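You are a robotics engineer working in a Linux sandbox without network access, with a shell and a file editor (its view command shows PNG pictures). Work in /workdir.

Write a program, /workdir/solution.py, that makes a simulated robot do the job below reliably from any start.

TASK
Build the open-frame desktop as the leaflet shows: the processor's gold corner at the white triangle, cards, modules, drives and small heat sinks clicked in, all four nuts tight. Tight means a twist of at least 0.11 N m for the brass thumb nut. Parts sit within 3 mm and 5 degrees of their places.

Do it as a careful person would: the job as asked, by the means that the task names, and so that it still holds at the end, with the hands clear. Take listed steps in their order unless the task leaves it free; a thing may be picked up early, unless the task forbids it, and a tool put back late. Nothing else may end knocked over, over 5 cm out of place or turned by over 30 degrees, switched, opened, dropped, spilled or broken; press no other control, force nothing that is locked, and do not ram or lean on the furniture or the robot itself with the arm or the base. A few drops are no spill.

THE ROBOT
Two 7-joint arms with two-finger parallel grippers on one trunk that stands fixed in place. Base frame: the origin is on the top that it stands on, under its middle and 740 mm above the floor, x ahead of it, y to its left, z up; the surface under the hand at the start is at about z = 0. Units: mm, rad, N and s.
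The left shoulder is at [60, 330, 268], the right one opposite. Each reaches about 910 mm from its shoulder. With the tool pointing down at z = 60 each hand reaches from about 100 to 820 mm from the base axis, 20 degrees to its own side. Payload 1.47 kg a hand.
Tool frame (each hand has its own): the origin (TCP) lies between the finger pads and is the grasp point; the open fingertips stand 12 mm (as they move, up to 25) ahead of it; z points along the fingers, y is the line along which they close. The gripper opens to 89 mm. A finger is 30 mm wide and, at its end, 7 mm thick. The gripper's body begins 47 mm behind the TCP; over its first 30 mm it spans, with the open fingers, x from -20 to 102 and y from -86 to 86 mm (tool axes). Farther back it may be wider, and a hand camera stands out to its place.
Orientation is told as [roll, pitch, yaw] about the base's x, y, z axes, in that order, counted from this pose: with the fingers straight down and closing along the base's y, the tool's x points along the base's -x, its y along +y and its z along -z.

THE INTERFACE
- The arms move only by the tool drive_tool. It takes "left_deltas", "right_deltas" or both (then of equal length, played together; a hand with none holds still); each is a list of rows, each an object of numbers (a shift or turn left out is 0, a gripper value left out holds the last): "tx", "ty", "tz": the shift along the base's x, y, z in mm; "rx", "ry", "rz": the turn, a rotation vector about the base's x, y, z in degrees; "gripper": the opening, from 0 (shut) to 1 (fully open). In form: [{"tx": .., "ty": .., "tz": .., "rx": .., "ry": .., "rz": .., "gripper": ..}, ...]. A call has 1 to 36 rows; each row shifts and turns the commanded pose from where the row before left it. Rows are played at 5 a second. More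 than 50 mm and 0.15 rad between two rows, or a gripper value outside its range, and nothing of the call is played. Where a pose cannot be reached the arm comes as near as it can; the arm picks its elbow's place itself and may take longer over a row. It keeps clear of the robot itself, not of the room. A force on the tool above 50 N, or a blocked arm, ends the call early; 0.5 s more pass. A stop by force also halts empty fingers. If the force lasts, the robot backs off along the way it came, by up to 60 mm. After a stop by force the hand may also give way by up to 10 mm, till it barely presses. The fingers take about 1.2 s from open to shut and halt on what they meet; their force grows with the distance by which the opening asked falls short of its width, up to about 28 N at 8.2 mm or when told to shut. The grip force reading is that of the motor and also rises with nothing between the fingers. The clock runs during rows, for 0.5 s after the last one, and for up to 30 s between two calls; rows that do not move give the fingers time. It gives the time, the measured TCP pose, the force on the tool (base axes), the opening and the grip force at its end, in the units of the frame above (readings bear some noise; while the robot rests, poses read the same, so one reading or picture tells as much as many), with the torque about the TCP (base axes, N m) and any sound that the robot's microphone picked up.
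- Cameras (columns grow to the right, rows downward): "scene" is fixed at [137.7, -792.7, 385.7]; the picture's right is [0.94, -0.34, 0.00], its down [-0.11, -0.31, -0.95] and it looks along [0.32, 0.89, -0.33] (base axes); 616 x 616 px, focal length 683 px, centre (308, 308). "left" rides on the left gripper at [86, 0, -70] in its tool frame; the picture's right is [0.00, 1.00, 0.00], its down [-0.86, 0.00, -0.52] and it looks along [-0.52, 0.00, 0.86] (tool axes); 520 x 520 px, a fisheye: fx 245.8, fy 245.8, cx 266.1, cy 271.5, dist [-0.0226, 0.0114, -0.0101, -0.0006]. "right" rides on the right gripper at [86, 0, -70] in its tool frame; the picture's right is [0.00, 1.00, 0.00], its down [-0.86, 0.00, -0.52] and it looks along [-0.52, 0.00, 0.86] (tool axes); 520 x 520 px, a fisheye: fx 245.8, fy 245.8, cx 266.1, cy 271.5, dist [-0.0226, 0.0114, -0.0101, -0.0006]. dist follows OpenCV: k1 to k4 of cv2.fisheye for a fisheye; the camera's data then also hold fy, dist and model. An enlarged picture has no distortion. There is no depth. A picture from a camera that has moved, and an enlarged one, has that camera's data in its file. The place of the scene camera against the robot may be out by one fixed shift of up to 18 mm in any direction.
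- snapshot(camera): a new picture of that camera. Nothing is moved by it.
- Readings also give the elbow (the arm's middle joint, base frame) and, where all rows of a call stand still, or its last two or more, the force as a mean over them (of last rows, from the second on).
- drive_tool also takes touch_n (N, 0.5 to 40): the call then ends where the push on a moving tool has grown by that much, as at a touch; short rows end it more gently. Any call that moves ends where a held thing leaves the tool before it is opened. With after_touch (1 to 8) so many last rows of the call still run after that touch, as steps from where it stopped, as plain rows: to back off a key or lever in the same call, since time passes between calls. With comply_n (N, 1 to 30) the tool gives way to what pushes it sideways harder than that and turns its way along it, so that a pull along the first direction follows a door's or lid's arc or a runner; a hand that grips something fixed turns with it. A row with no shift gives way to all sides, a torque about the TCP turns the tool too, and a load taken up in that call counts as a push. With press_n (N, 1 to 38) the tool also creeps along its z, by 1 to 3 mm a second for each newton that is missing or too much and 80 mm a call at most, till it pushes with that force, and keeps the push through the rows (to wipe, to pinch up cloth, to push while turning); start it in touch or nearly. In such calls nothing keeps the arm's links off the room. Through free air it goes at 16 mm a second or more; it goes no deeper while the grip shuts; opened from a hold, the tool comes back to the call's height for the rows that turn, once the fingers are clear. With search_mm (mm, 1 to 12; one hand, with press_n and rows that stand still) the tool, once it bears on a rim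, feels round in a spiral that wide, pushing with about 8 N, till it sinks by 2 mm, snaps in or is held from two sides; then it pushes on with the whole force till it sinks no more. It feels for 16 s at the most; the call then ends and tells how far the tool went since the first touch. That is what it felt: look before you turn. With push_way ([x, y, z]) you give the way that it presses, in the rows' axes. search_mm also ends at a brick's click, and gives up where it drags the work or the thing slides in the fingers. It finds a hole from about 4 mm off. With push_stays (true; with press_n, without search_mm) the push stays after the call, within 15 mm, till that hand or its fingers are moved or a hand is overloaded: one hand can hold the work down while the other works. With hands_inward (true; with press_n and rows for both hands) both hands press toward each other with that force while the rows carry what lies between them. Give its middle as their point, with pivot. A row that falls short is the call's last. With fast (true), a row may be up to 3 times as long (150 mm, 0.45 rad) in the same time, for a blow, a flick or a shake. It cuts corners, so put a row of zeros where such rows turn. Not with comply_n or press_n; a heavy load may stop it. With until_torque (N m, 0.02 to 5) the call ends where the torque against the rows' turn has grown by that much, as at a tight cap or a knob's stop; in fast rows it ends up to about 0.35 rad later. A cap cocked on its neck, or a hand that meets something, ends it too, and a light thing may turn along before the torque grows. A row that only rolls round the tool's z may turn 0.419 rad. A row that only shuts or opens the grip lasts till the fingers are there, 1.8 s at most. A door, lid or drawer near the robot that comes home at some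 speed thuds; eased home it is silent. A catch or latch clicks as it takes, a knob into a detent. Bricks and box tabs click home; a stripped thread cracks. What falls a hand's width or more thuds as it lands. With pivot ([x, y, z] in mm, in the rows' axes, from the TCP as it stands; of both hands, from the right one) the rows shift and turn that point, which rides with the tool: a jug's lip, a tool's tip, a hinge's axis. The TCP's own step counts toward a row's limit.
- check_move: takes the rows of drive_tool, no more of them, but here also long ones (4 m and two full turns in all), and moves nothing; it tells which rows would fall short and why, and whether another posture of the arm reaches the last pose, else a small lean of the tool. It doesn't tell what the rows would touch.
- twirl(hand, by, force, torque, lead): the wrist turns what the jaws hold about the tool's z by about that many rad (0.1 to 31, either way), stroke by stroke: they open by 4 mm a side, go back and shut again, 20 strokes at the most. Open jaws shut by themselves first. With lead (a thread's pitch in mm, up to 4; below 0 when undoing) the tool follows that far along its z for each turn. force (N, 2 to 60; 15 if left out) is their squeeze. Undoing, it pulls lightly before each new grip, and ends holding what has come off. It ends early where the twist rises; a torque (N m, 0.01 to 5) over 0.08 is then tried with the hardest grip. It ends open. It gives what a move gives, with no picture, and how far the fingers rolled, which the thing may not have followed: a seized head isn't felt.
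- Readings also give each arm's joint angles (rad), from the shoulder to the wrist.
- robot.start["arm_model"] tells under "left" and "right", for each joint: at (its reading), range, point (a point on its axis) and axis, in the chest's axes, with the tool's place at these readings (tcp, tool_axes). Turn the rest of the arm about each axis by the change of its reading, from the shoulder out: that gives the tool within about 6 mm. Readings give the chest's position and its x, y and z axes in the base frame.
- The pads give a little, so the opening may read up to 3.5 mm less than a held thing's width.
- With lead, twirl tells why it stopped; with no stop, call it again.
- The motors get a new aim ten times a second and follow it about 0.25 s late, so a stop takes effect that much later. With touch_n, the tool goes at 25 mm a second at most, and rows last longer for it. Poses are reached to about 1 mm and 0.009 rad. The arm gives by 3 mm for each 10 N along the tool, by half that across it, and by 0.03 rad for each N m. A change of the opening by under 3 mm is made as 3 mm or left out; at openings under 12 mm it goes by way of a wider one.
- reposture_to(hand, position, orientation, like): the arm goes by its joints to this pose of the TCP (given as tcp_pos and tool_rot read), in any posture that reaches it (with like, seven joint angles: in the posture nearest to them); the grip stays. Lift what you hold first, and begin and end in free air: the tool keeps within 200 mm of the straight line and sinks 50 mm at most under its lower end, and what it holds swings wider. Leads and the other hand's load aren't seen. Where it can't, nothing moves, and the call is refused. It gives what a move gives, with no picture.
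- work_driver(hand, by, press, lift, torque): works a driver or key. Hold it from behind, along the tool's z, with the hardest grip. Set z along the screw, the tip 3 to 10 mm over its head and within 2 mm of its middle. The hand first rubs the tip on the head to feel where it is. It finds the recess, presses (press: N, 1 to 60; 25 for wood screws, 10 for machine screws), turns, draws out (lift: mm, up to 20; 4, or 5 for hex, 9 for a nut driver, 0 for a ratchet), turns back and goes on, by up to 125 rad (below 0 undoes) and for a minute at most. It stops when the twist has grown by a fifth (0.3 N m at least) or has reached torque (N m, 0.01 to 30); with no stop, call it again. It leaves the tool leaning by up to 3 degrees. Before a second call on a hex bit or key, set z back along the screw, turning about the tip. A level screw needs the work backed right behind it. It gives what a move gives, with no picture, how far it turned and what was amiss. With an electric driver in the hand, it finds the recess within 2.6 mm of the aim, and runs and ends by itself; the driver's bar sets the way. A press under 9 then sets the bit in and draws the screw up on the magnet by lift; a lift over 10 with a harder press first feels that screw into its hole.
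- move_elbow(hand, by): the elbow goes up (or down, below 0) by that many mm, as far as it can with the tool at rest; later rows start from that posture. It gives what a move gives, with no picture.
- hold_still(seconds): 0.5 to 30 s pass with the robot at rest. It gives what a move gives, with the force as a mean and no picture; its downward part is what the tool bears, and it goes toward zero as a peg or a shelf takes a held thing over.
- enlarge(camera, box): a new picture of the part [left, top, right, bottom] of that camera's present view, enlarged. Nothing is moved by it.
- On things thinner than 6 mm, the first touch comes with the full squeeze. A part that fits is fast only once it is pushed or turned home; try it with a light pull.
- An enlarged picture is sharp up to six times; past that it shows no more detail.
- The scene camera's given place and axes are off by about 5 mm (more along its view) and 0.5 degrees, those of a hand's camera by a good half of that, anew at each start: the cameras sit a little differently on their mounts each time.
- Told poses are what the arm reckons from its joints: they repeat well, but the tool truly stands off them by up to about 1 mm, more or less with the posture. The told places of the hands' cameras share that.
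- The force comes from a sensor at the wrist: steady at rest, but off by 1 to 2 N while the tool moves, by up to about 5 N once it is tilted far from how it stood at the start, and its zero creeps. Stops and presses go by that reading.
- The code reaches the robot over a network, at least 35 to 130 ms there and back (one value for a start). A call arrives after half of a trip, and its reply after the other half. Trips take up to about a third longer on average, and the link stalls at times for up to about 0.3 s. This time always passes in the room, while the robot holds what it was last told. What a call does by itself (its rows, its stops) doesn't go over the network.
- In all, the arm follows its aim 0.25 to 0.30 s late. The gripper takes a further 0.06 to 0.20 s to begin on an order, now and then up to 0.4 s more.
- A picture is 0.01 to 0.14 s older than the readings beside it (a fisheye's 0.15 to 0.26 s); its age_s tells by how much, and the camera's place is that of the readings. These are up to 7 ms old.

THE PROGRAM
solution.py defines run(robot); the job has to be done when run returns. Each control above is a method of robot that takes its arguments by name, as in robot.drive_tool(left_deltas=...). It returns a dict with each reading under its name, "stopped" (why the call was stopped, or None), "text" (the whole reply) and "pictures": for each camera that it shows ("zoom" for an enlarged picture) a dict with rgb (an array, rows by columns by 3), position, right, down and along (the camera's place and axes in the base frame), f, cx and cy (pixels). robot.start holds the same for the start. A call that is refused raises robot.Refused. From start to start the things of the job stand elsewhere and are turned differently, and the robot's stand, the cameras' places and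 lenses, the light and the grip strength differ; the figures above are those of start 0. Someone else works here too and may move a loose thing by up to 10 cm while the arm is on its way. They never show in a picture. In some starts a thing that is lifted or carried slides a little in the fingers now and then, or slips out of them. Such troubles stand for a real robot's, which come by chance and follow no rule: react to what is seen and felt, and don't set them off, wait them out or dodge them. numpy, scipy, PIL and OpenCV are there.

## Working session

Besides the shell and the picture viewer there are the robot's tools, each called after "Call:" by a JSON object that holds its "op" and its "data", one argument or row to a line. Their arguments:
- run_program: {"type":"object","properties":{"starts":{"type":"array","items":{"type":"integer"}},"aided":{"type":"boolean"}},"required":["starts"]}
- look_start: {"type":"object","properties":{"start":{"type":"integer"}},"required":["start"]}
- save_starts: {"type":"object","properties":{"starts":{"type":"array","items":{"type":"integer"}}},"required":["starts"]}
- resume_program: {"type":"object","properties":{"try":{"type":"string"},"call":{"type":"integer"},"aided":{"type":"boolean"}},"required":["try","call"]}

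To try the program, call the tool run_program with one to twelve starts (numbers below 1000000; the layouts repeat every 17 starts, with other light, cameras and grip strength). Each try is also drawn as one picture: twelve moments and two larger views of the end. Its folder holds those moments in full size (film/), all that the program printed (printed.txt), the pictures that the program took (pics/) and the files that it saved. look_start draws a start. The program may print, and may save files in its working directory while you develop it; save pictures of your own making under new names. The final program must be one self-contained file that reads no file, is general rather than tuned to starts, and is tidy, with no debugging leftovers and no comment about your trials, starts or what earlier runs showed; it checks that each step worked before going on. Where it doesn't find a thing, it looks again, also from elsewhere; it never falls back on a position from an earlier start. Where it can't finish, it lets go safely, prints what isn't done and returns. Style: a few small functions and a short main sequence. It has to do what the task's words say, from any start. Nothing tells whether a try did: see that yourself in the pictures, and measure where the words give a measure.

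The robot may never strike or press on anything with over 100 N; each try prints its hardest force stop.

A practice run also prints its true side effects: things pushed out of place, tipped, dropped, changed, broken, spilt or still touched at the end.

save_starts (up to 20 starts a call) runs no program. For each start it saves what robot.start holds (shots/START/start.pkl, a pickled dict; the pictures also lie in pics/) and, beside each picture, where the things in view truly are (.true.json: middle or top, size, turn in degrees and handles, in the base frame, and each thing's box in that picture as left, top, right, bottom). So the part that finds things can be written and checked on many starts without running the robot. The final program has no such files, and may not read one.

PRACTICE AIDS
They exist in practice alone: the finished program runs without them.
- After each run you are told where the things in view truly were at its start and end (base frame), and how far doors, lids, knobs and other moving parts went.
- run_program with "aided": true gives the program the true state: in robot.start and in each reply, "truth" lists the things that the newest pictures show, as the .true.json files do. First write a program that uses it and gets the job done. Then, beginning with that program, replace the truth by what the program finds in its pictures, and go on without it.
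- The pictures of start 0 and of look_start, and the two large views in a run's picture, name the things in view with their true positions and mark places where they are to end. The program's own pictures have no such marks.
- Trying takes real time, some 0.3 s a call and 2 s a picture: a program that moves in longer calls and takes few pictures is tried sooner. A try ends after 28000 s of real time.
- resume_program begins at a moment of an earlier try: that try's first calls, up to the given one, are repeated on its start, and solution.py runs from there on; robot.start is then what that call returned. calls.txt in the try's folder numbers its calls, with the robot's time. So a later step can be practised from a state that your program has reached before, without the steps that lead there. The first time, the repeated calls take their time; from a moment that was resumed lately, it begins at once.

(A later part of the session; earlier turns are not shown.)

```bash
cd /workdir; cat src/f_models.py src/g_parts.py src/h_bench.py
```

```text
# ---------------------------------------------------------------- the things of the job
# The frame's x points to the drive bays and its y to the ports. A part's origin is the middle of what goes into its seat.

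#<FRAME
BOARD = 20
SOCKET = np.array([-3, 25])
STUDS = list(itertools.product((-25, 25), repeat=2))
# Colour, middle, size and height above the board.
SLOTS = {"memory 1": ("black", -66, 25, 7, 138.5, 7), "memory 2": ("black", 60, 25, 7, 138.5, 7),
         "graphics": ("blue", -118, 35, 7.1, 89.6, 10), "network": ("white", -162, 35, 7.1, 39.6, 10),
         "power": ("white", 56, -88, 15.6, 56.6, 10), "flash": ("black", -78, -88, 6.8, 25.5, 6.5),
         "coin": ("black", -142, -88, 8.7, 25.5, 10), "chipset": ("grey", -4, -88, 27.8, 27.8, 2.5),
         "regulator": ("grey", -3, 80, 49.8, 9.8, 2.3)}
BAYS = {"orange": (131, -30), "teal": (131, 15), "purple": (131, 60)}
FRAME = ([box("white", -175, 175, -130, 130, 0, 10), block("green", -48, 0, 244, 244, BOARD - 1.6, BOARD),
          block("black", *SOCKET, 43, 43, BOARD, BOARD + 3.8), block("gold", *SOCKET, 32.1, 32.1, BOARD, BOARD + 4),
          box("black", 92, 170, -46, 76, 10, 12), box("steel", -168, -104, 103, 111, BOARD, BOARD + 11.5)]
         + [block(colour, x, y, x_size, y_size, BOARD, BOARD + top) for colour, x, y, x_size, y_size, top in SLOTS.values()]
         + [block("black", x, y, 76.5, 16, 12, 38.4) for x, y in BAYS.values()]
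         + [box("steel", x0, x1, 104, 124, BOARD, BOARD + top) for x0, x1, top in
            ((-78, -61, 28), (-56, -40, 16), (-34, -4, 12), (2, 20, 30), (27, 42, 16))]
         + [block("black", x, y, size, size, BOARD, BOARD + 0.5) for x, y, size in
            ((-134, 60, 8), (-134, 30, 10), (-110, -85, 14), (-42, -65, 8), (-42, -105, 10))])
FRAME_BODY = bounds(FRAME) + Boxes.of([(x, x, y, y, BOARD, 78, 2.5) for x, y in SOCKET + STUDS]
                                      + [(-110, -90, -60, 95, BOARD, BOARD + 8), (-40, 40, -60, -30, BOARD, BOARD + 8)])
#>
#<LEAFLET
LEAFLET = [prism("white", [(0, 0), (262, 150), (0, 150)], -212, 212, 1)]
LEAFLET_BODY = Boxes.of([(0, 80, -215, 215, -40, 302, 6)]).at(pose(turn=np.arctan2(150, 262) * Y))
#>
#<PARTS_RACK
DRIVE_HOLDERS = {"orange": (132, 40, 8), "teal": (132, 85, 8), "purple": (132, -5, 8)}
MEMORY_HOLDERS = {"memory 2": (44, 0, 8), "memory 1": (0, 0, 8)}
PARTS_RACK = ([box("grey", -58, 179, -29, 109, 0, 8), block("grey", 0, 0, 22, 22, 8, 18), block("grey", 55, 70, 15.6, 56.6, 8, 18),
               block("grey", 10, 75, 13, 23, 8, 28), block("grey", -35, 74, 8.7, 25.5, 8, 18)]
              + [block("grey", x, y, 76.5, 16, 8, 30) for x, y, _ in DRIVE_HOLDERS.values()])
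#>
#<CARD_RACK
CARD_RACK = ([box("grey", -119, 68, -83.5, 83.5, 0, 8), block("grey", -54.4, -10, 7, 89.6, 8, 17.5),
              block("grey", -101.4, -11.4, 7, 39.6, 8, 17.5), block("grey", -101, 53, 12, 11, 8, 18),
              block("grey", -101.4, -38, 8, 8, 8, 45)] + [block("grey", x, -63, 3, 8, 8, 45) for x in (-57, -37)]
             + [block("grey", x, 0, 7, 138.5, 8, 14) for x in (0, 44)]
             + [block("grey", x, y, 13, 8, 8, 35) for x in (0, 44) for y in (-62, 62)])
#>
#<PROCESSOR
PROCESSOR = [block("green", 0, 0, P(37.5), P(37.5), 0, P(1.6)), block("grey", 0, 0, P(31.2), P(31.2), 1.6, 4.9),
             prism("gold", [(P(-14.4), P(-14.4)), (0, P(-14.4)), (P(-14.4), 0)], 4.9, 5)]
#>
#<CHIPSET_SINK
CHIPSET_SINK = ([block("black", 0, 0, 34, 34, 0, 2), block("brass", 0, 0, 34, 34, 2, 13.9)]
                + [block("gold", x, y, 3, 3, 13.9, 14) for x, y in itertools.product(np.linspace(-15.5, 15.5, 7), repeat=2)])
#>
#<REGULATOR_SINK
REGULATOR_SINK = ([block("black", 0, 0, 56, 16, 0, P(5.3))]
                  + [block("black", x, y, 3, 3, 5, 22) for x in np.linspace(-26.5, 26.5, 11) for y in (-6.5, 0, 6.5)])
#>
#<COOLER
COOLER = ([block("grey", 0, 0, P(60), P(60), 0, P(4.5))] + [rod("black", x, y, P(2.3), 4.5, 4.9) for x, y in STUDS]
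          + [block(colour, 0, 0, *size, z0, z1) for size in ((60, 39.3), (39.3, 60))
             for colour, z0, z1 in (("steel", 4.5, 25.8), ("dark", 25.8, 25.9))]
          + [block("grey", x, y, P(3), P(3), 25.9, P(26.2)) for x, y in itertools.product(np.linspace(P(-28.5), P(28.5), 12), repeat=2)
             if min(abs(x), abs(y)) < 20])
#>
#<FAN
FAN = ([block("dark", 0, 0, 60, 60, 0, 15), rod("steel", 0, 0, 28.5, 15, 15.05), rod("white", 0, 0, 12.3, 15, 15.1)]
       + [rod("black", x, y, 2.3, 15, 15.1) for x, y in STUDS])
#>
#<NUT
NUT = [rod("ochre", 0, 0, P(4.5), 0, 3), rod("ochre", 0, 0, P(8.6), P(3), 11), rod("any", 0, 0, P(2.1), 11, 11.1)]
#>
#<MEMORY
MEMORY = [block("black", 0, 0, 1.4, 133, 0, 8), block("red", 0, 0, P(6.5), P(132), 8, P(36))]
#>
#<POWER
POWER = ([block("white", 0, 0, P(10), P(51), 0, P(12)), block("yellow", 0, 0, 1.6, P(51.8), 12, P(41.8))]
         + [block("dark", 0, y * 17, P(12.6), P(10.5), P(28.3), P(39.5)) for y in (-1, 0, 1)]
         + [rod("any", y * 17, P(20), P(3.8), -6.5, 6.5, 0) for y in (-1, 0, 1)])
#>
#<FLASH
FLASH = [block("black", 0, 0, 1.4, 20, 0, 8), block("blue", 0, 0, P(6.2), P(22.8), 8, P(44))]
#>
#<COIN
COIN = [rod("grey", 0, 10, 10, -1.6, 1.6, 0)]
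#>
#<NETWORK
BRACKET = [box("steel", -2.7, 15.2, 82, 83, 10, 72), box("steel", -2.7, 15.2, 83, 92.5, 71, 72)]
NETWORK = BRACKET + [block("gold", 0, 0, 1.7, 32, 1.2, 5.4), block("green", 0, 0, 1.6, 33.8, 0, 10),
                     box("green", -0.8, 0.8, -30, 82, 10, 62), box("black", 0.8, 9.8, 0, 24, 24, 48),
                     box("grey", 0.8, 14, 60.5, 82, 18, 34), box("grey", 0.8, 14, 60.5, 82, 40, 56)]
GRAPHICS = BRACKET + [block("gold", 0, 0, 1.7, 82, 1.2, 5.4), block("black", 0, 0, 1.6, 83.8, 0, 10),
                      box("black", -0.8, 0.8, -66, 82, 10, 62), box("dark", 0.8, 14.6, -62, 70, 12.3, 59.7),
                      box("grey", 0.8, 8, -62, 70, 59.7, 60), rod("steel", 2, 36, 22.3, 14.6, 14.7, 0),
                      rod("dark", 2, 36, 9.8, 14.6, 14.8, 0)]
#>
#<DRIVE
DRIVE = [block("dark", 0, 0, 2 * P(34.75), 2 * P(5), 0, 91), block("white", 0, 0, 2 * P(29), 10.2, P(22), P(83)), prism("orange", [(z, s * x) for s in (1, -1) for x, z in ((P(34.5), P(90)), (P(34.5), P(104.5)), (P(33), P(106)))[::s]], -P(5.75), P(5.75), 1)]
#>


def drive(colour):
    return DRIVE[:2] + [(colour, DRIVE[2][1])]
class Thing:
    """Something on the table. It may rest on, or be held by, a base that it moves with."""

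    def __init__(self, name, solids, body=None):
        self.name, self.shape, self.body = name, Shape(solids), bounds(solids) if body is None else body
        self.base = self.local = None

    def put(self, place, base=None):
        self.base, self.local = base, place if base is None else inv(base.place) @ place

    @property
    def place(self):
        return self.local if self.base is None else self.base.place @ self.local

    @property
    def middle(self):
        return placed(self.place, self.shape.middle)

    def outline(self, margin=0.0):
        """The corners of a box round the thing."""
        return placed(self.place, np.array(list(itertools.product(*zip(self.shape.low - margin, self.shape.high + margin)))))


UPRIGHT = [np.eye(4)]
ON_EITHER_FACE = [pose(turn=side * np.pi / 2 * Y) for side in (1, -1)]
ON_A_FACE = ON_EITHER_FACE[:1]
ON_ITS_SIDE = [pose(turn=np.pi / 2 * X)]
SLACK = 4.0  # how far each open finger stands off what it is to grip


@dataclass
class Grips:
    """Ways to hold a part: the tool's poses in the part's axes, the widths between the fingers, and how poor each is."""
    tools: np.ndarray
    widths: np.ndarray
    costs: np.ndarray

    def __getitem__(self, which):
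        return Grips(self.tools[which], self.widths[which], self.costs[which])

    def clearance(self, place, scene, slack=SLACK, spare=0.0):
        gaps = np.zeros(len(self.widths))
        for width in np.unique(self.widths):
            same = self.widths == width
            gaps[same] = hand_boxes(width + 2 * spare, slack).at(place @ self.tools[same]).clearance(scene, 5)
        return gaps


def grips_on(pinch, middle):
    """The tool's pose, the width and the cost of many grips on two opposite faces."""
    axis, low, high = pinch[0], np.array(pinch[1::2]), np.array(pinch[2::2])
    (closing, u, v), size, centre = np.roll(np.eye(3), -axis, 0), high - low, (low + high) / 2
    shares = np.linspace(-0.5, 0.5, 21)
    face = (shares[:, None, None] * u + shares[:, None] * v).reshape(-1, 3) * size
    for angle, offset in itertools.product(np.arange(0, 360, 15) * DEG, np.arange(-56, 57, 8)):
        z = np.cos(angle) * u + np.sin(angle) * v
        x = np.cross(closing, z)
        under = face[np.abs(face @ x - offset) < 15]
        for depth in (3, 6, 10, 15, 22, 30) if len(under) > 40 else ():
            tip = (under @ z).min() + depth
            touched = under[under @ z < tip]
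            spread = np.sqrt(touched.var(0).sum()) + 0.1
            lever = np.linalg.norm(np.cross(centre + touched.mean(0) - middle, closing))
            cost = (8 + lever) / (6 * spread) + 2 / depth + abs(touched.mean(0) @ x - offset) / 15
            if cost < 3:
                for side in (1, -1):
                    origin = centre + offset * x + (tip - fingertip(size[axis])) * z
                    yield pose_of_axes(origin, side * x, side * closing, z), size[axis], cost


class Part(Thing):
    """A thing to be built in.

    seat is its place on the frame, where it fits in so many turns about the upright and goes in by depth.
    pinches are boxes whose opposite faces the fingers may grip: the axis across them, then x0, x1, y0, y1, z0, z1.
    It may be lying in those rests, or be at home: on that rack, at that place.
    """
    most_lean = 50 * DEG  # of the hand that sets it in

    def __init__(self, name, solids, seat, turns, depth, pinches, lying=(), home=None):
        super().__init__(name, solids)
        self.seats = pose(seat) @ pose(turn=np.arange(turns)[:, None] * 2 * np.pi / turns * Z)
        self.depth, self.pinches, self.lying, self.home = depth, pinches, list(lying), home

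    @cached_property
    def grips(self):
        found = [grip for pinch in self.pinches for grip in grips_on(pinch, self.shape.skin[0].mean(0))]
        grips = Grips(*map(np.array, zip(*found)))
        return grips[grips.clearance(np.eye(4), self.body, spare=0.6) > 0.2]


class Nut(Part):
    most_lean = 5 * DEG


class Rack(Thing):
    """A rack, which is known by the coloured parts that stand in it."""

    def __init__(self, name, solids, stock):
        super().__init__(name, solids)
        stock = [solid for solids, holder in stock for solid in moved(solids, pose(holder))]
        self.stock, self.stocked = Shape(stock), Shape(solids + stock)


def slot(name, height=BOARD + 4):
    return (*SLOTS[name][1:3], height)


def across_both(x, y, z0, z1):
    return [(axis, -x, x, -y, y, z0, z1) for axis in (0, 1)]


BRACKET_PINCH = (2, -2.7, 15.2, 76, 83, 10, 72)


def leaflet_steps(parts_rack, card_rack):
    """The parts, step by step as the leaflet has them."""
    return [
        [Part("processor", PROCESSOR, (*SOCKET, BOARD + 5), 1, 4, across_both(15.3, 15.3, 1.6, 4.9), home=(parts_rack, (0, 0, 18)))],
        [Part("chipset heat sink", CHIPSET_SINK, slot("chipset", BOARD + 2), 4, 3, across_both(17, 17, 0, 14)),
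         Part("regulator heat sink", REGULATOR_SINK, slot("regulator", BOARD + 2), 2, 3,
              across_both(28, 8, 0, 22) + [(2, -28, 28, -8, 8, 0, 22)], ON_ITS_SIDE)],
        [Part("processor cooler", COOLER, (*SOCKET, BOARD + 10), 4, 50, across_both(30, 30, 0, 26))],
        [Part("cooler fan", FAN, (*SOCKET, BOARD + 36), 4, 24, across_both(30, 30, 0, 15))],
        [Nut("thumb nut", NUT, (*(SOCKET + stud), BOARD + 51), 12, 9, across_both(8.8, 8.8, 3, 11)) for stud in STUDS],
        [Part("memory stick", MEMORY, slot(name), 2, 3, [(0, -3.3, 3.3, -66, 66, 8, 36), (2, -0.7, 0.7, -66, 66, 0, 36)],
              ON_A_FACE, (card_rack, holder)) for name, holder in MEMORY_HOLDERS.items()],
        [Part("power module", POWER, slot("power"), 2, 6,
              [(0, -6.5, 6.5, -22, 22, 16, 39.5), (1, -0.8, 0.8, -26, 26, 12, 42), (1, -5, 5, -25.5, 25.5, 0, 12),
               (2, -5, 5, -26, 26, 0, 42)], ON_A_FACE, (parts_rack, (55, 70, 8))),
         Part("flash module", FLASH, slot("flash"), 2, 3.5, across_both(3.1, 11.4, 8, 44), ON_A_FACE, (parts_rack, (10, 75, 8))),
         Part("coin cell", COIN, slot("coin"), 2, 6, [(0, -1.6, 1.6, -7, 7, 3, 17)], ON_A_FACE, (parts_rack, (-35, 74, 8)))],
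        [Part("network card", NETWORK, slot("network"), 1, 6,
              [(0, -0.8, 0.8, -30, 60, 10, 62), (0, -0.8, 9.8, 0, 24, 24, 48), (1, 0.8, 9.8, 0, 24, 24, 48),
               (2, 0.8, 9.8, 0, 24, 24, 48), (2, -0.8, 0.8, 20, 80, 10, 62), (2, -0.8, 0.8, -15, 15, 0, 62),
               (1, -0.8, 0.8, -17, 17, 0, 10), (2, 0.8, 14, 60.5, 82, 18, 56), (1, 0.8, 14, 60.5, 83, 18, 56),
               BRACKET_PINCH], ON_EITHER_FACE, (card_rack, (-101.3, -11.2, 8))),
         Part("graphics card", GRAPHICS, slot("graphics"), 1, 6,
              [(0, -0.8, 14.6, -62, 70, 12, 60), (2, -0.8, 0.8, -40, 40, 0, 62), (2, 0.8, 14.6, -62, 70, 12.3, 60),
               (2, -0.8, 0.8, 44, 80, 10, 62), BRACKET_PINCH], ON_EITHER_FACE, (card_rack, (-54.3, -10, 8)))],
        [Part(colour + " disk drive", drive(colour), (*BAYS[colour], 18), 2, 20.5,
              [(1, -35, 35, -5.8, 5.8, 60, 106), (0, -34.8, 34.8, -5, 5, 20, 106)], ON_ITS_SIDE, (parts_rack, holder))
         for colour, holder in DRIVE_HOLDERS.items()]]
# ---------------------------------------------------------------- the bench

class Bench:
    """The two arms, the room and the things in it."""

    def __init__(self, robot):
        self.arms = left, right = Arm(robot, "left"), Arm(robot, "right")
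        left.other, right.other = right, left
        self.frame, self.leaflet = Thing("frame", FRAME, FRAME_BODY), Thing("leaflet", LEAFLET, LEAFLET_BODY)
        self.racks = (Rack("parts rack", PARTS_RACK, [(drive(colour), holder) for colour, holder in DRIVE_HOLDERS.items()]),
                      Rack("card rack", CARD_RACK, [(MEMORY, holder) for holder in MEMORY_HOLDERS.values()]))
        self.steps = leaflet_steps(*self.racks)
        self.parts = [part for step in self.steps for part in step]
        self.set_walls(680, table_edge([left.first_view], 1, 420) - 8)
        self.unknown = Boxes.of([(150, 900, -900, 900, 0, 115), (500, 900, -300, 500, 0, 270), (-200, 150, -900, 900, 0, 60)])

    def set_walls(self, back, left):
        self.back, self.left = back, left
        self.room = Boxes.of(TRUNK + [(-400, 1000, -900, 900, -200, 0), (back, 1000, -900, 900, 0, 1200),
                                      (-400, 1000, left, 1000, 0, 1200), (-400, 130, left - 25, left, 260, 1200)])
        self.walls = Shape([box("grey", back, 1200, -1200, 1200, -1, 800), box("grey", -1200, 1200, left, 1200, -1, 800),
                            box("grey", -1200, -40, -1200, 1200, -1, 0), rod("grey", 0, 0, 52, 0, 150)]
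                           + [rod("white", *arm.foot[:2], 66, 0, 150) for arm in self.arms])

    def found(self, *without):
        things = self.frame, self.leaflet, *self.racks, *self.parts
        return [thing for thing in things if thing.local is not None and thing not in without]

    def sights(self, *without):
        return [(thing.shape, thing.place) for thing in self.found(*without)]

    def bodies(self, *without):
        return sum((thing.body.at(thing.place) for thing in self.found(*without)), self.room)

    def scene(self, arm, *without, parked=False):
        """All that the arm must keep clear of, with the other arm where it is or parked."""
        return self.bodies(arm.held, *without) + self.unknown + arm.other.boxes(PARKED if parked else arm.other.joints)

    def park(self, arm):
        arm.travel(PARKED, self.scene(arm))

    def go(self, arm, joints):
        """Takes an arm to a posture, with the other one out of the way."""
        self.park(arm.other)
        arm.travel(joints, self.scene(arm))

    def look(self, points, distance, unlike=(), heading=None, arms=None):
        """A view of the points, by the nearest arm that can get one."""
        target = points.mean(0)
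        for arm in arms or sorted(self.arms, key=lambda arm: np.linalg.norm(arm.foot - target)):
            with contextlib.suppress(Trouble):
                self.go(arm, arm.viewpoint(target, distance, self.scene(arm, parked=True), unlike, heading))
                return arm.look_at(points)
        raise Trouble(f"no camera gets a view of {np.round(target)}")
```

```bash
cd /workdir; cat src/i_find.py src/j_plan.py src/k_work.py
```

```text
# ---------------------------------------------------------------- finding things

WHOLE_TABLE = np.array([330, 110]), 600
SURE = 0.2  # the quality of a fit from which on a thing counts as seen


def sweep(bench):
    """Views of the whole table."""
    views = []
    for y, x in itertools.product(np.linspace(bench.left - 110, -330, 5), (130, 320, 510)):
        with contextlib.suppress(Trouble):
            views.append(bench.look(ring((x, y, 0), 175), 400))
    return views


def views_round(bench, points, distance, count):
    """Views of the points from different sides."""
    views = []
    for _ in range(count):
        views.append(bench.look(points, distance, views))
    return views


def search(bench, thing, views, around, radius):
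    """The most likely place of a thing near around, and its quality."""
    walls = [(bench.walls, np.eye(4))]
    if isinstance(thing, Rack):
        known, middle = bench.sights(thing, *bench.parts) + walls, thing.stock.middle
        return best_of(fit(thing.stocked, place @ pose(middle, turn * Z) @ pose(-middle), showing(views, placed(place, middle)),
                           np.array([3, 3, 0.3, 0.003, 0.003, 0.04]), known, finest=0.35) for turn in (0, np.pi)
                       for place, _ in hunt(thing.stock, UPRIGHT, views, around, radius + 60, known, floors=(8, 8))[:3])
    if not isinstance(thing, Part):
        known, spin = [(bench.frame.shape, bench.frame.place)] if thing is bench.leaflet else [], 0.25 if thing is bench.leaflet else np.pi
        return best_of(hunt(thing.shape, UPRIGHT, views, around, radius, known, spin=spin)[0] for _ in range(2))
    return search_part(bench, thing, views, around, radius)


def search_part(bench, part, views, around, radius):
    """Tries the places where a part should be, and then the ways in which it may stand or lie near around."""
    known = bench.sights(part, *bench.racks) + [(bench.walls, np.eye(4))]
    under, solid = [(rack.shape, rack.place) for rack in bench.racks], bench.bodies(part, *bench.parts)

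    def credit(places):
        return np.clip(1.8 + part.body.at(places).clearance(solid, 0) / 5, 0.2, 1)

    def hunted(rests, *leeway):
        return hunt(part.shape, rests, views, around, radius, known, under, *leeway, credit=credit)[0]

    if part.home is None:
        return hunted(UPRIGHT + part.lying)
    home, finds = part.home[0].place @ pose(part.home[1]), []
    if np.linalg.norm(placed(home, part.shape.middle)[:2] - around[:2]) < 1.5 * radius:
        finds.append(fit(part.shape, home, showing(views, home[:3, 3]), np.array([1.2, 1.2, 0.4, 0.04, 0.04, 0.02]), known + under))
    if not finds or finds[0][1] < 0.24:
        finds += [hunted(UPRIGHT, 0.15, (0, 9)), hunted(part.lying or UPRIGHT, 0.3, (0, 9))]
    return best_of(finds)


def locate(bench, thing):
    """Finds a thing from close by: where it was last seen, else round there, else anywhere on the table."""
    for widening in range(4):
        if widening == 1:
            thing.put(search(bench, thing, views_round(bench, ring(thing.middle, 170), 400, 2), thing.middle, 150)[0])
        elif widening:
            thing.put(search(bench, thing, sweep(bench), *WHOLE_TABLE)[0])
        with contextlib.suppress(Trouble):
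            views = views_round(bench, thing.outline(14), max(260, 190 + thing.shape.radius), 2)
            place, quality = search(bench, thing, views, thing.middle, 20)
            if quality > SURE:
                thing.put(place)
                return views
    raise Trouble(f"the {thing.name} was not found")


def calibrate(bench, arm):
    """Finds how the arm's camera sits on its mount, from views of the frame with the hand turned four ways."""
    frame = bench.frame
    middle = placed(frame.place, np.array([-45.0, 0, BOARD]))
    bearing = np.arctan2(*(middle - arm.foot)[1::-1])
    views = []
    for heading in (50, 135, 225, 310):
        with contextlib.suppress(Trouble):
            views.append(bench.look(ring(middle, 135), 280, heading=bearing + heading * DEG, arms=[arm]))
    if len(views) < 2:
        return 0.0
    place, quality = fit(frame.shape, frame.place, views, np.array([5, 5, 0.5, 0.002, 0.002, 0.02]),
                         mount_spread=np.array([3, 3, 3, 0.005, 0.005, 0.005]))
    if quality > SURE:
        frame.put(place)
    else:
        arm.mount[:] = np.eye(4)
    return quality


def survey(bench):
    """Calibrates the cameras, and finds the walls and every thing."""
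    views = [arm.first_view for arm in bench.arms]
    bench.frame.put(search(bench, bench.frame, views, np.array([330, 130]), 200)[0])
    for arm in bench.arms:
        if calibrate(bench, arm) < SURE:
            locate(bench, bench.frame)
            calibrate(bench, arm)
    leaflet = search(bench, bench.leaflet, views, np.array([620, 100]), 200)
    bench.leaflet.put(leaflet[0])
    bench.unknown = bench.unknown[[0, 2]]
    views = sweep(bench)
    bench.leaflet.put(best_of([leaflet, search(bench, bench.leaflet, views, bench.leaflet.middle, 120)])[0])
    bench.set_walls(table_edge(views, 0, bench.leaflet.place[0, 3] + 120), table_edge(views, 1, bench.left - 40) + 6)
    for rack in bench.racks:
        rack.put(search(bench, rack, views, *WHOLE_TABLE)[0])
        views += locate(bench, rack)
    for part in sorted(bench.parts, key=lambda part: -part.shape.radius):
        part.put(search(bench, part, views, *WHOLE_TABLE)[0])
    bench.unknown = Boxes.of([(195, 400, -40, 200, 0, 60)]).at(bench.racks[0].place)
# ---------------------------------------------------------------- choosing grips

APPROACH = 65.0  # how far short of a grip the hand stops to look
LIFT = 60.0
HOVER = 40.0  # how far above its seat's mouth a part stops
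HANDOVER = 3.0  # the cost of passing a part to the other hand


def kinds_of(tools, costs):
    """The usable grips from the cheapest on, the cheapest one of each way of turning the hand, and each grip's way."""
    order = np.argsort(costs)[:np.isfinite(costs).sum()]
    _, firsts, kinds = np.unique(tools[order, :3, :3].round(2) + 0, axis=0, return_index=True, return_inverse=True)
    return order, order[firsts], kinds.ravel()


def usable(bench, arm, part, grips, place, stops_of, most_lean):
    """The cost of each grip with the part at a place, infinite where the arm cannot use it, and the postures to arrive in."""
    scene, tools = bench.scene(arm, part, parked=True), place @ grips.tools
    lean = np.arccos(np.clip(-tools[:, 2, 2], -1, 1))
    upright, gaps, joints = (lean < most_lean) & np.isfinite(grips.costs), np.zeros(len(tools)), np.zeros((len(tools), 7))
    gaps[upright] = grips[upright].clearance(place, scene)
    costs = np.where(gaps > 0.8, grips.costs + 1.5 / np.maximum(gaps, 0.8) + 3 * (lean / most_lean) ** 1.5, np.inf)
    order, firsts, kinds = kinds_of(tools, costs)
    if len(order):
        postures, found = arm.postures(stops_of(tools[firsts]), hand_boxes(30), scene, 5)
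        costs[order] += np.where(found, strain(postures), np.inf)[kinds]
        joints[order] = postures[kinds]
    return Grips(grips.tools, grips.widths, costs), joints


def at_pick(bench, arm, part, grips):
    return usable(bench, arm, part, grips, part.place, lambda tools: [backed(tools, APPROACH), tools, raised(tools, LIFT)], 80 * DEG)


def at_seat(bench, arm, part, grips):
    """The cost of setting the part in with each grip, the best of its seats for that, and the postures to arrive in."""
    options = [usable(bench, arm, part, grips, bench.frame.place @ seat,
                      lambda tools: [raised(tools, part.depth + HOVER), tools, backed(tools, APPROACH)], part.most_lean)
               for seat in part.seats]
    costs, joints = np.array([option.costs for option, _ in options]), np.array([joints for _, joints in options])
    best, off_centre = costs.argmin(0), np.linalg.norm(placed(grips.tools, 15 * Z)[:, :2], axis=1)
    return costs.min(0) + off_centre / 30, part.seats[best], joints[best, np.arange(len(best))]


def handed_on(part, grips):
    """The part's grips with the cost of taking it over from one of the given grips, and from which."""
    firsts = kinds_of(grips.tools, grips.costs)[1]
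    givers = firsts[np.argsort(grips.costs[firsts] + RNG.random(len(firsts)))[:30]]
    costs = np.full((len(givers), len(part.grips.costs)), np.inf)
    for row, giver in zip(costs, givers):
        apart = part.grips.tools[:, :3, 2] @ grips.tools[giver, :3, 2] < 0.3
        gaps = part.grips[apart].clearance(np.eye(4), hand_boxes(grips.widths[giver], SLACK).at(grips.tools[giver]))
        row[apart] = np.where(gaps > 2, grips.costs[giver] + HANDOVER + 4 / np.maximum(gaps, 2), np.inf)
    return Grips(part.grips.tools, part.grips.widths, part.grips.costs + costs.min(0)), givers[costs.argmin(0)]


def choose(bench, part, options):
    """From pairs of an arm and its possible grips: the best arm, and the grips by which the part goes from hand to hand."""
    best, least = None, np.inf
    stages = [(arm, [grips], []) for arm, grips in options]
    for first, layers, links in stages:
        if np.isfinite(layers[-1].costs).any():
            costs = at_seat(bench, first.other if len(links) % 2 else first, part, layers[-1])[0]
            if costs.min() < least:
                chain = [np.argmin(costs + 0.1 * RNG.random(len(costs)))]
                for link in links[::-1]:
                    chain.insert(0, link[chain[0]])
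                best, least = (first, [layer[[k]] for layer, k in zip(layers, chain)]), costs.min()
            if len(links) < 2 and layers[-1].costs.min() + HANDOVER + 2 < least:
                takers, link = handed_on(part, layers[-1])
                stages.append((first, layers + [takers], links + [link]))
    if best is None:
        raise Trouble(f"no grip gets the {part.name} into its place")
    return best


def meeting(bench, giver, part, grip):
    """Postures of both arms in which the giver shows the part, and the other hand stands ready for the grip."""
    taker, count = giver.other, 3000
    places = pose(RNG.uniform((220, -150, 130), (450, 200, 320), (count, 3)), Rotation.random(count, RNG).as_rotvec())
    gives, takes = places @ inv(part.local), places @ grip.tools[0]
    natural = sum(tools[:, :3, 2] @ unit(np.array([100, -arm.foot[1], -400])) for arm, tools in ((giver, gives), (taker, takes)))
    chosen = np.argsort(-natural)[:120]
    gives, takes, scene = gives[chosen], takes[chosen], bench.scene(giver, parked=True)
    give_joints, given = giver.postures([gives, backed(gives, APPROACH)], giver.hand(), scene, 20)
    take_joints, taken = taker.postures([backed(takes, APPROACH), takes], hand_boxes(grip.widths[0], SLACK),
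                                        bench.scene(taker, part, parked=True), 20)
    closed = taker.solve(takes, take_joints, rounds=8)[0]
    room = np.minimum(giver.boxes(give_joints).clearance(taker.link_boxes(closed)),
                      giver.link_boxes(give_joints).clearance(taker.boxes(closed)))
    costs = np.where(given & taken & (room > 15), strain(give_joints) + strain(take_joints) + places[chosen, 2, 3] / 200, np.inf)
    if np.isinf(costs.min()):
        raise Trouble(f"the hands cannot meet at the {part.name}")
    return give_joints[costs.argmin()], take_joints[costs.argmin()]
# ---------------------------------------------------------------- handling parts

def take(bench, arm, part, grip, joints):
    """Closes the hand on a part that lies ready or that the other hand shows."""
    width = grip.widths[0]
    arm.open_to(width + 2 * SLACK)
    arm.travel(joints, bench.scene(arm))
    others = bench.sights(part) + [(hand_shape(round(arm.other.gap)), arm.other.place)]
    place, quality = fit(part.shape, part.place, [arm.look_at(part.outline(8))], np.array([1.5, 1.5, 0.8, 0.015, 0.015, 0.03]), others)
    if quality < SURE / 2:
        raise Trouble(f"the {part.name} is no longer where it was")
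    part.put(place, part.base)
    tool = place @ grip.tools[0]
    arrived = arm.slide(backed(tool, 12 + part.shape.radius / 4), speed=80) and arm.slide(tool, speed=15, touch_n=5)
    if arrived or np.linalg.norm(step_between(arm.place, tool)[:3]) < 1.5:
        arm.open_to(0)
        if -4 < arm.gap - width < 2:
            arm.held = part
            part.put(arm.place @ inv(grip.tools[0]), arm)
            return
    gap = arm.gap
    withdraw(arm, width)
    raise Trouble(f"the fingers missed the {part.name}: {gap} {width} {arrived}")


def withdraw(arm, width):
    """Opens the hand and takes it back."""
    arm.held = None
    arm.open_to(width + 2 * SLACK)
    arm.slide(backed(arm.place, APPROACH), speed=100)


def check_hold(bench, arm):
    """Measures how the part sits in the hand."""
    part = arm.held
    view = arm.look_at(part.outline(4))
    place, quality = fit(part.shape, part.place, [view], np.array([1.5, 0.7, 1.5, 0.012, 0.05, 0.012]), bench.sights(part), arm.place)
    if quality < SURE / 2:
        raise Trouble(f"the {part.name} has slipped")
    part.put(place, arm)


def check_frame(bench, arm, seat):
    """Measures where the frame stands, by the camera that is to guide the part."""
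    frame = bench.frame
    points = frame.shape.edges[0]
    view = arm.look_at(placed(frame.place, points[np.linalg.norm(points - seat[:3, 3], axis=1) < 75]), 115)
    place, quality = fit(frame.shape, frame.place, [view], np.array([1.5, 1.5, 0.8, 0.003, 0.003, 0.006]), bench.sights(frame))
    if quality < SURE / 2:
        raise Trouble("the frame is no longer where it was")
    frame.put(place)


def pick(bench, part):
    arm, (grip, *_) = choose(bench, part, [(arm, at_pick(bench, arm, part, part.grips)[0]) for arm in bench.arms])
    usable_grip, joints = at_pick(bench, arm, part, grip)
    if np.isinf(usable_grip.costs[0]):
        raise Trouble(f"the {part.name} is out of reach")
    bench.park(arm.other)
    take(bench, arm, part, grip, joints[0])
    arm.slide(raised(arm.place, 15), speed=25)
    arm.slide(raised(arm.aim, LIFT - 15), speed=80)
    return arm


def held_grip(arm):
    return Grips(inv(arm.held.local)[None], np.array([max(arm.gap, 0) + 1]), np.zeros(1))


def hand_over(bench, giver, grip):
    part = giver.held
    give_joints, take_joints = meeting(bench, giver, part, grip)
    bench.go(giver, give_joints)
    check_hold(bench, giver)
    take(bench, giver.other, part, grip, take_joints)
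    withdraw(giver, giver.gap)
    return giver.other


def fetch(bench, part):
    """Picks the part up, and passes it from hand to hand till it is held so that it can go in."""
    arm = pick(bench, part)
    for _ in range(4):
        check_hold(bench, arm)
        _, (_, *onward) = choose(bench, part, [(arm, held_grip(arm))])
        if not onward:
            return arm
        arm = hand_over(bench, arm, onward[0])
    raise Trouble(f"the {part.name} keeps changing hands")


def offer(bench, arm):
    """Brings the held part just above its seat, and gives that seat."""
    part = arm.held
    _, (seat,), (joints,) = at_seat(bench, arm, part, held_grip(arm))
    bench.go(arm, joints)
    for height in (7, 2.5):
        check_hold(bench, arm)
        check_frame(bench, arm, seat)
        arm.slide(raised(bench.frame.place @ seat, part.depth + height) @ inv(part.local), speed=4 * height, touch_n=4)
    return seat


def press_home(bench, part):
    """Presses on the part with shut fingertips till it clicks."""
    top = placed(part.place, part.shape.high * Z)
    tools = downward(top + (fingertip(0) + 3) * Z, np.arctan2(*part.place[1::-1, 0]) + np.arange(-30, 330, 15) * DEG)
    crossing = np.abs(tools[:, :3, 0] @ part.place[:3, 0])
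    for arm in sorted(bench.arms, key=lambda arm: np.linalg.norm(arm.place[:3, 3] - top)):
        scene = bench.scene(arm, part, parked=True)
        joints, found = arm.postures([raised(tools, 25), tools], hand_boxes(0), scene, 5)
        found &= (hand_boxes(0).at(raised(tools, -6)).clearance(scene) > 2) & (crossing > 0.6)
        if found.any():
            best = np.argmin(np.where(found, np.abs(joints - arm.joints).max(1) - 3 * crossing, np.inf))
            arm.open_to(0)
            bench.go(arm, joints[best])
            arm.slide(tools[best], speed=40)
            clicked = any(arm.push(force, 12 + force / 2) for force in (15, 26, 34, 40))
            arm.slide(raised(arm.place, 30), speed=60)
            return clicked
    raise Trouble(f"no hand gets at the {part.name}")
```

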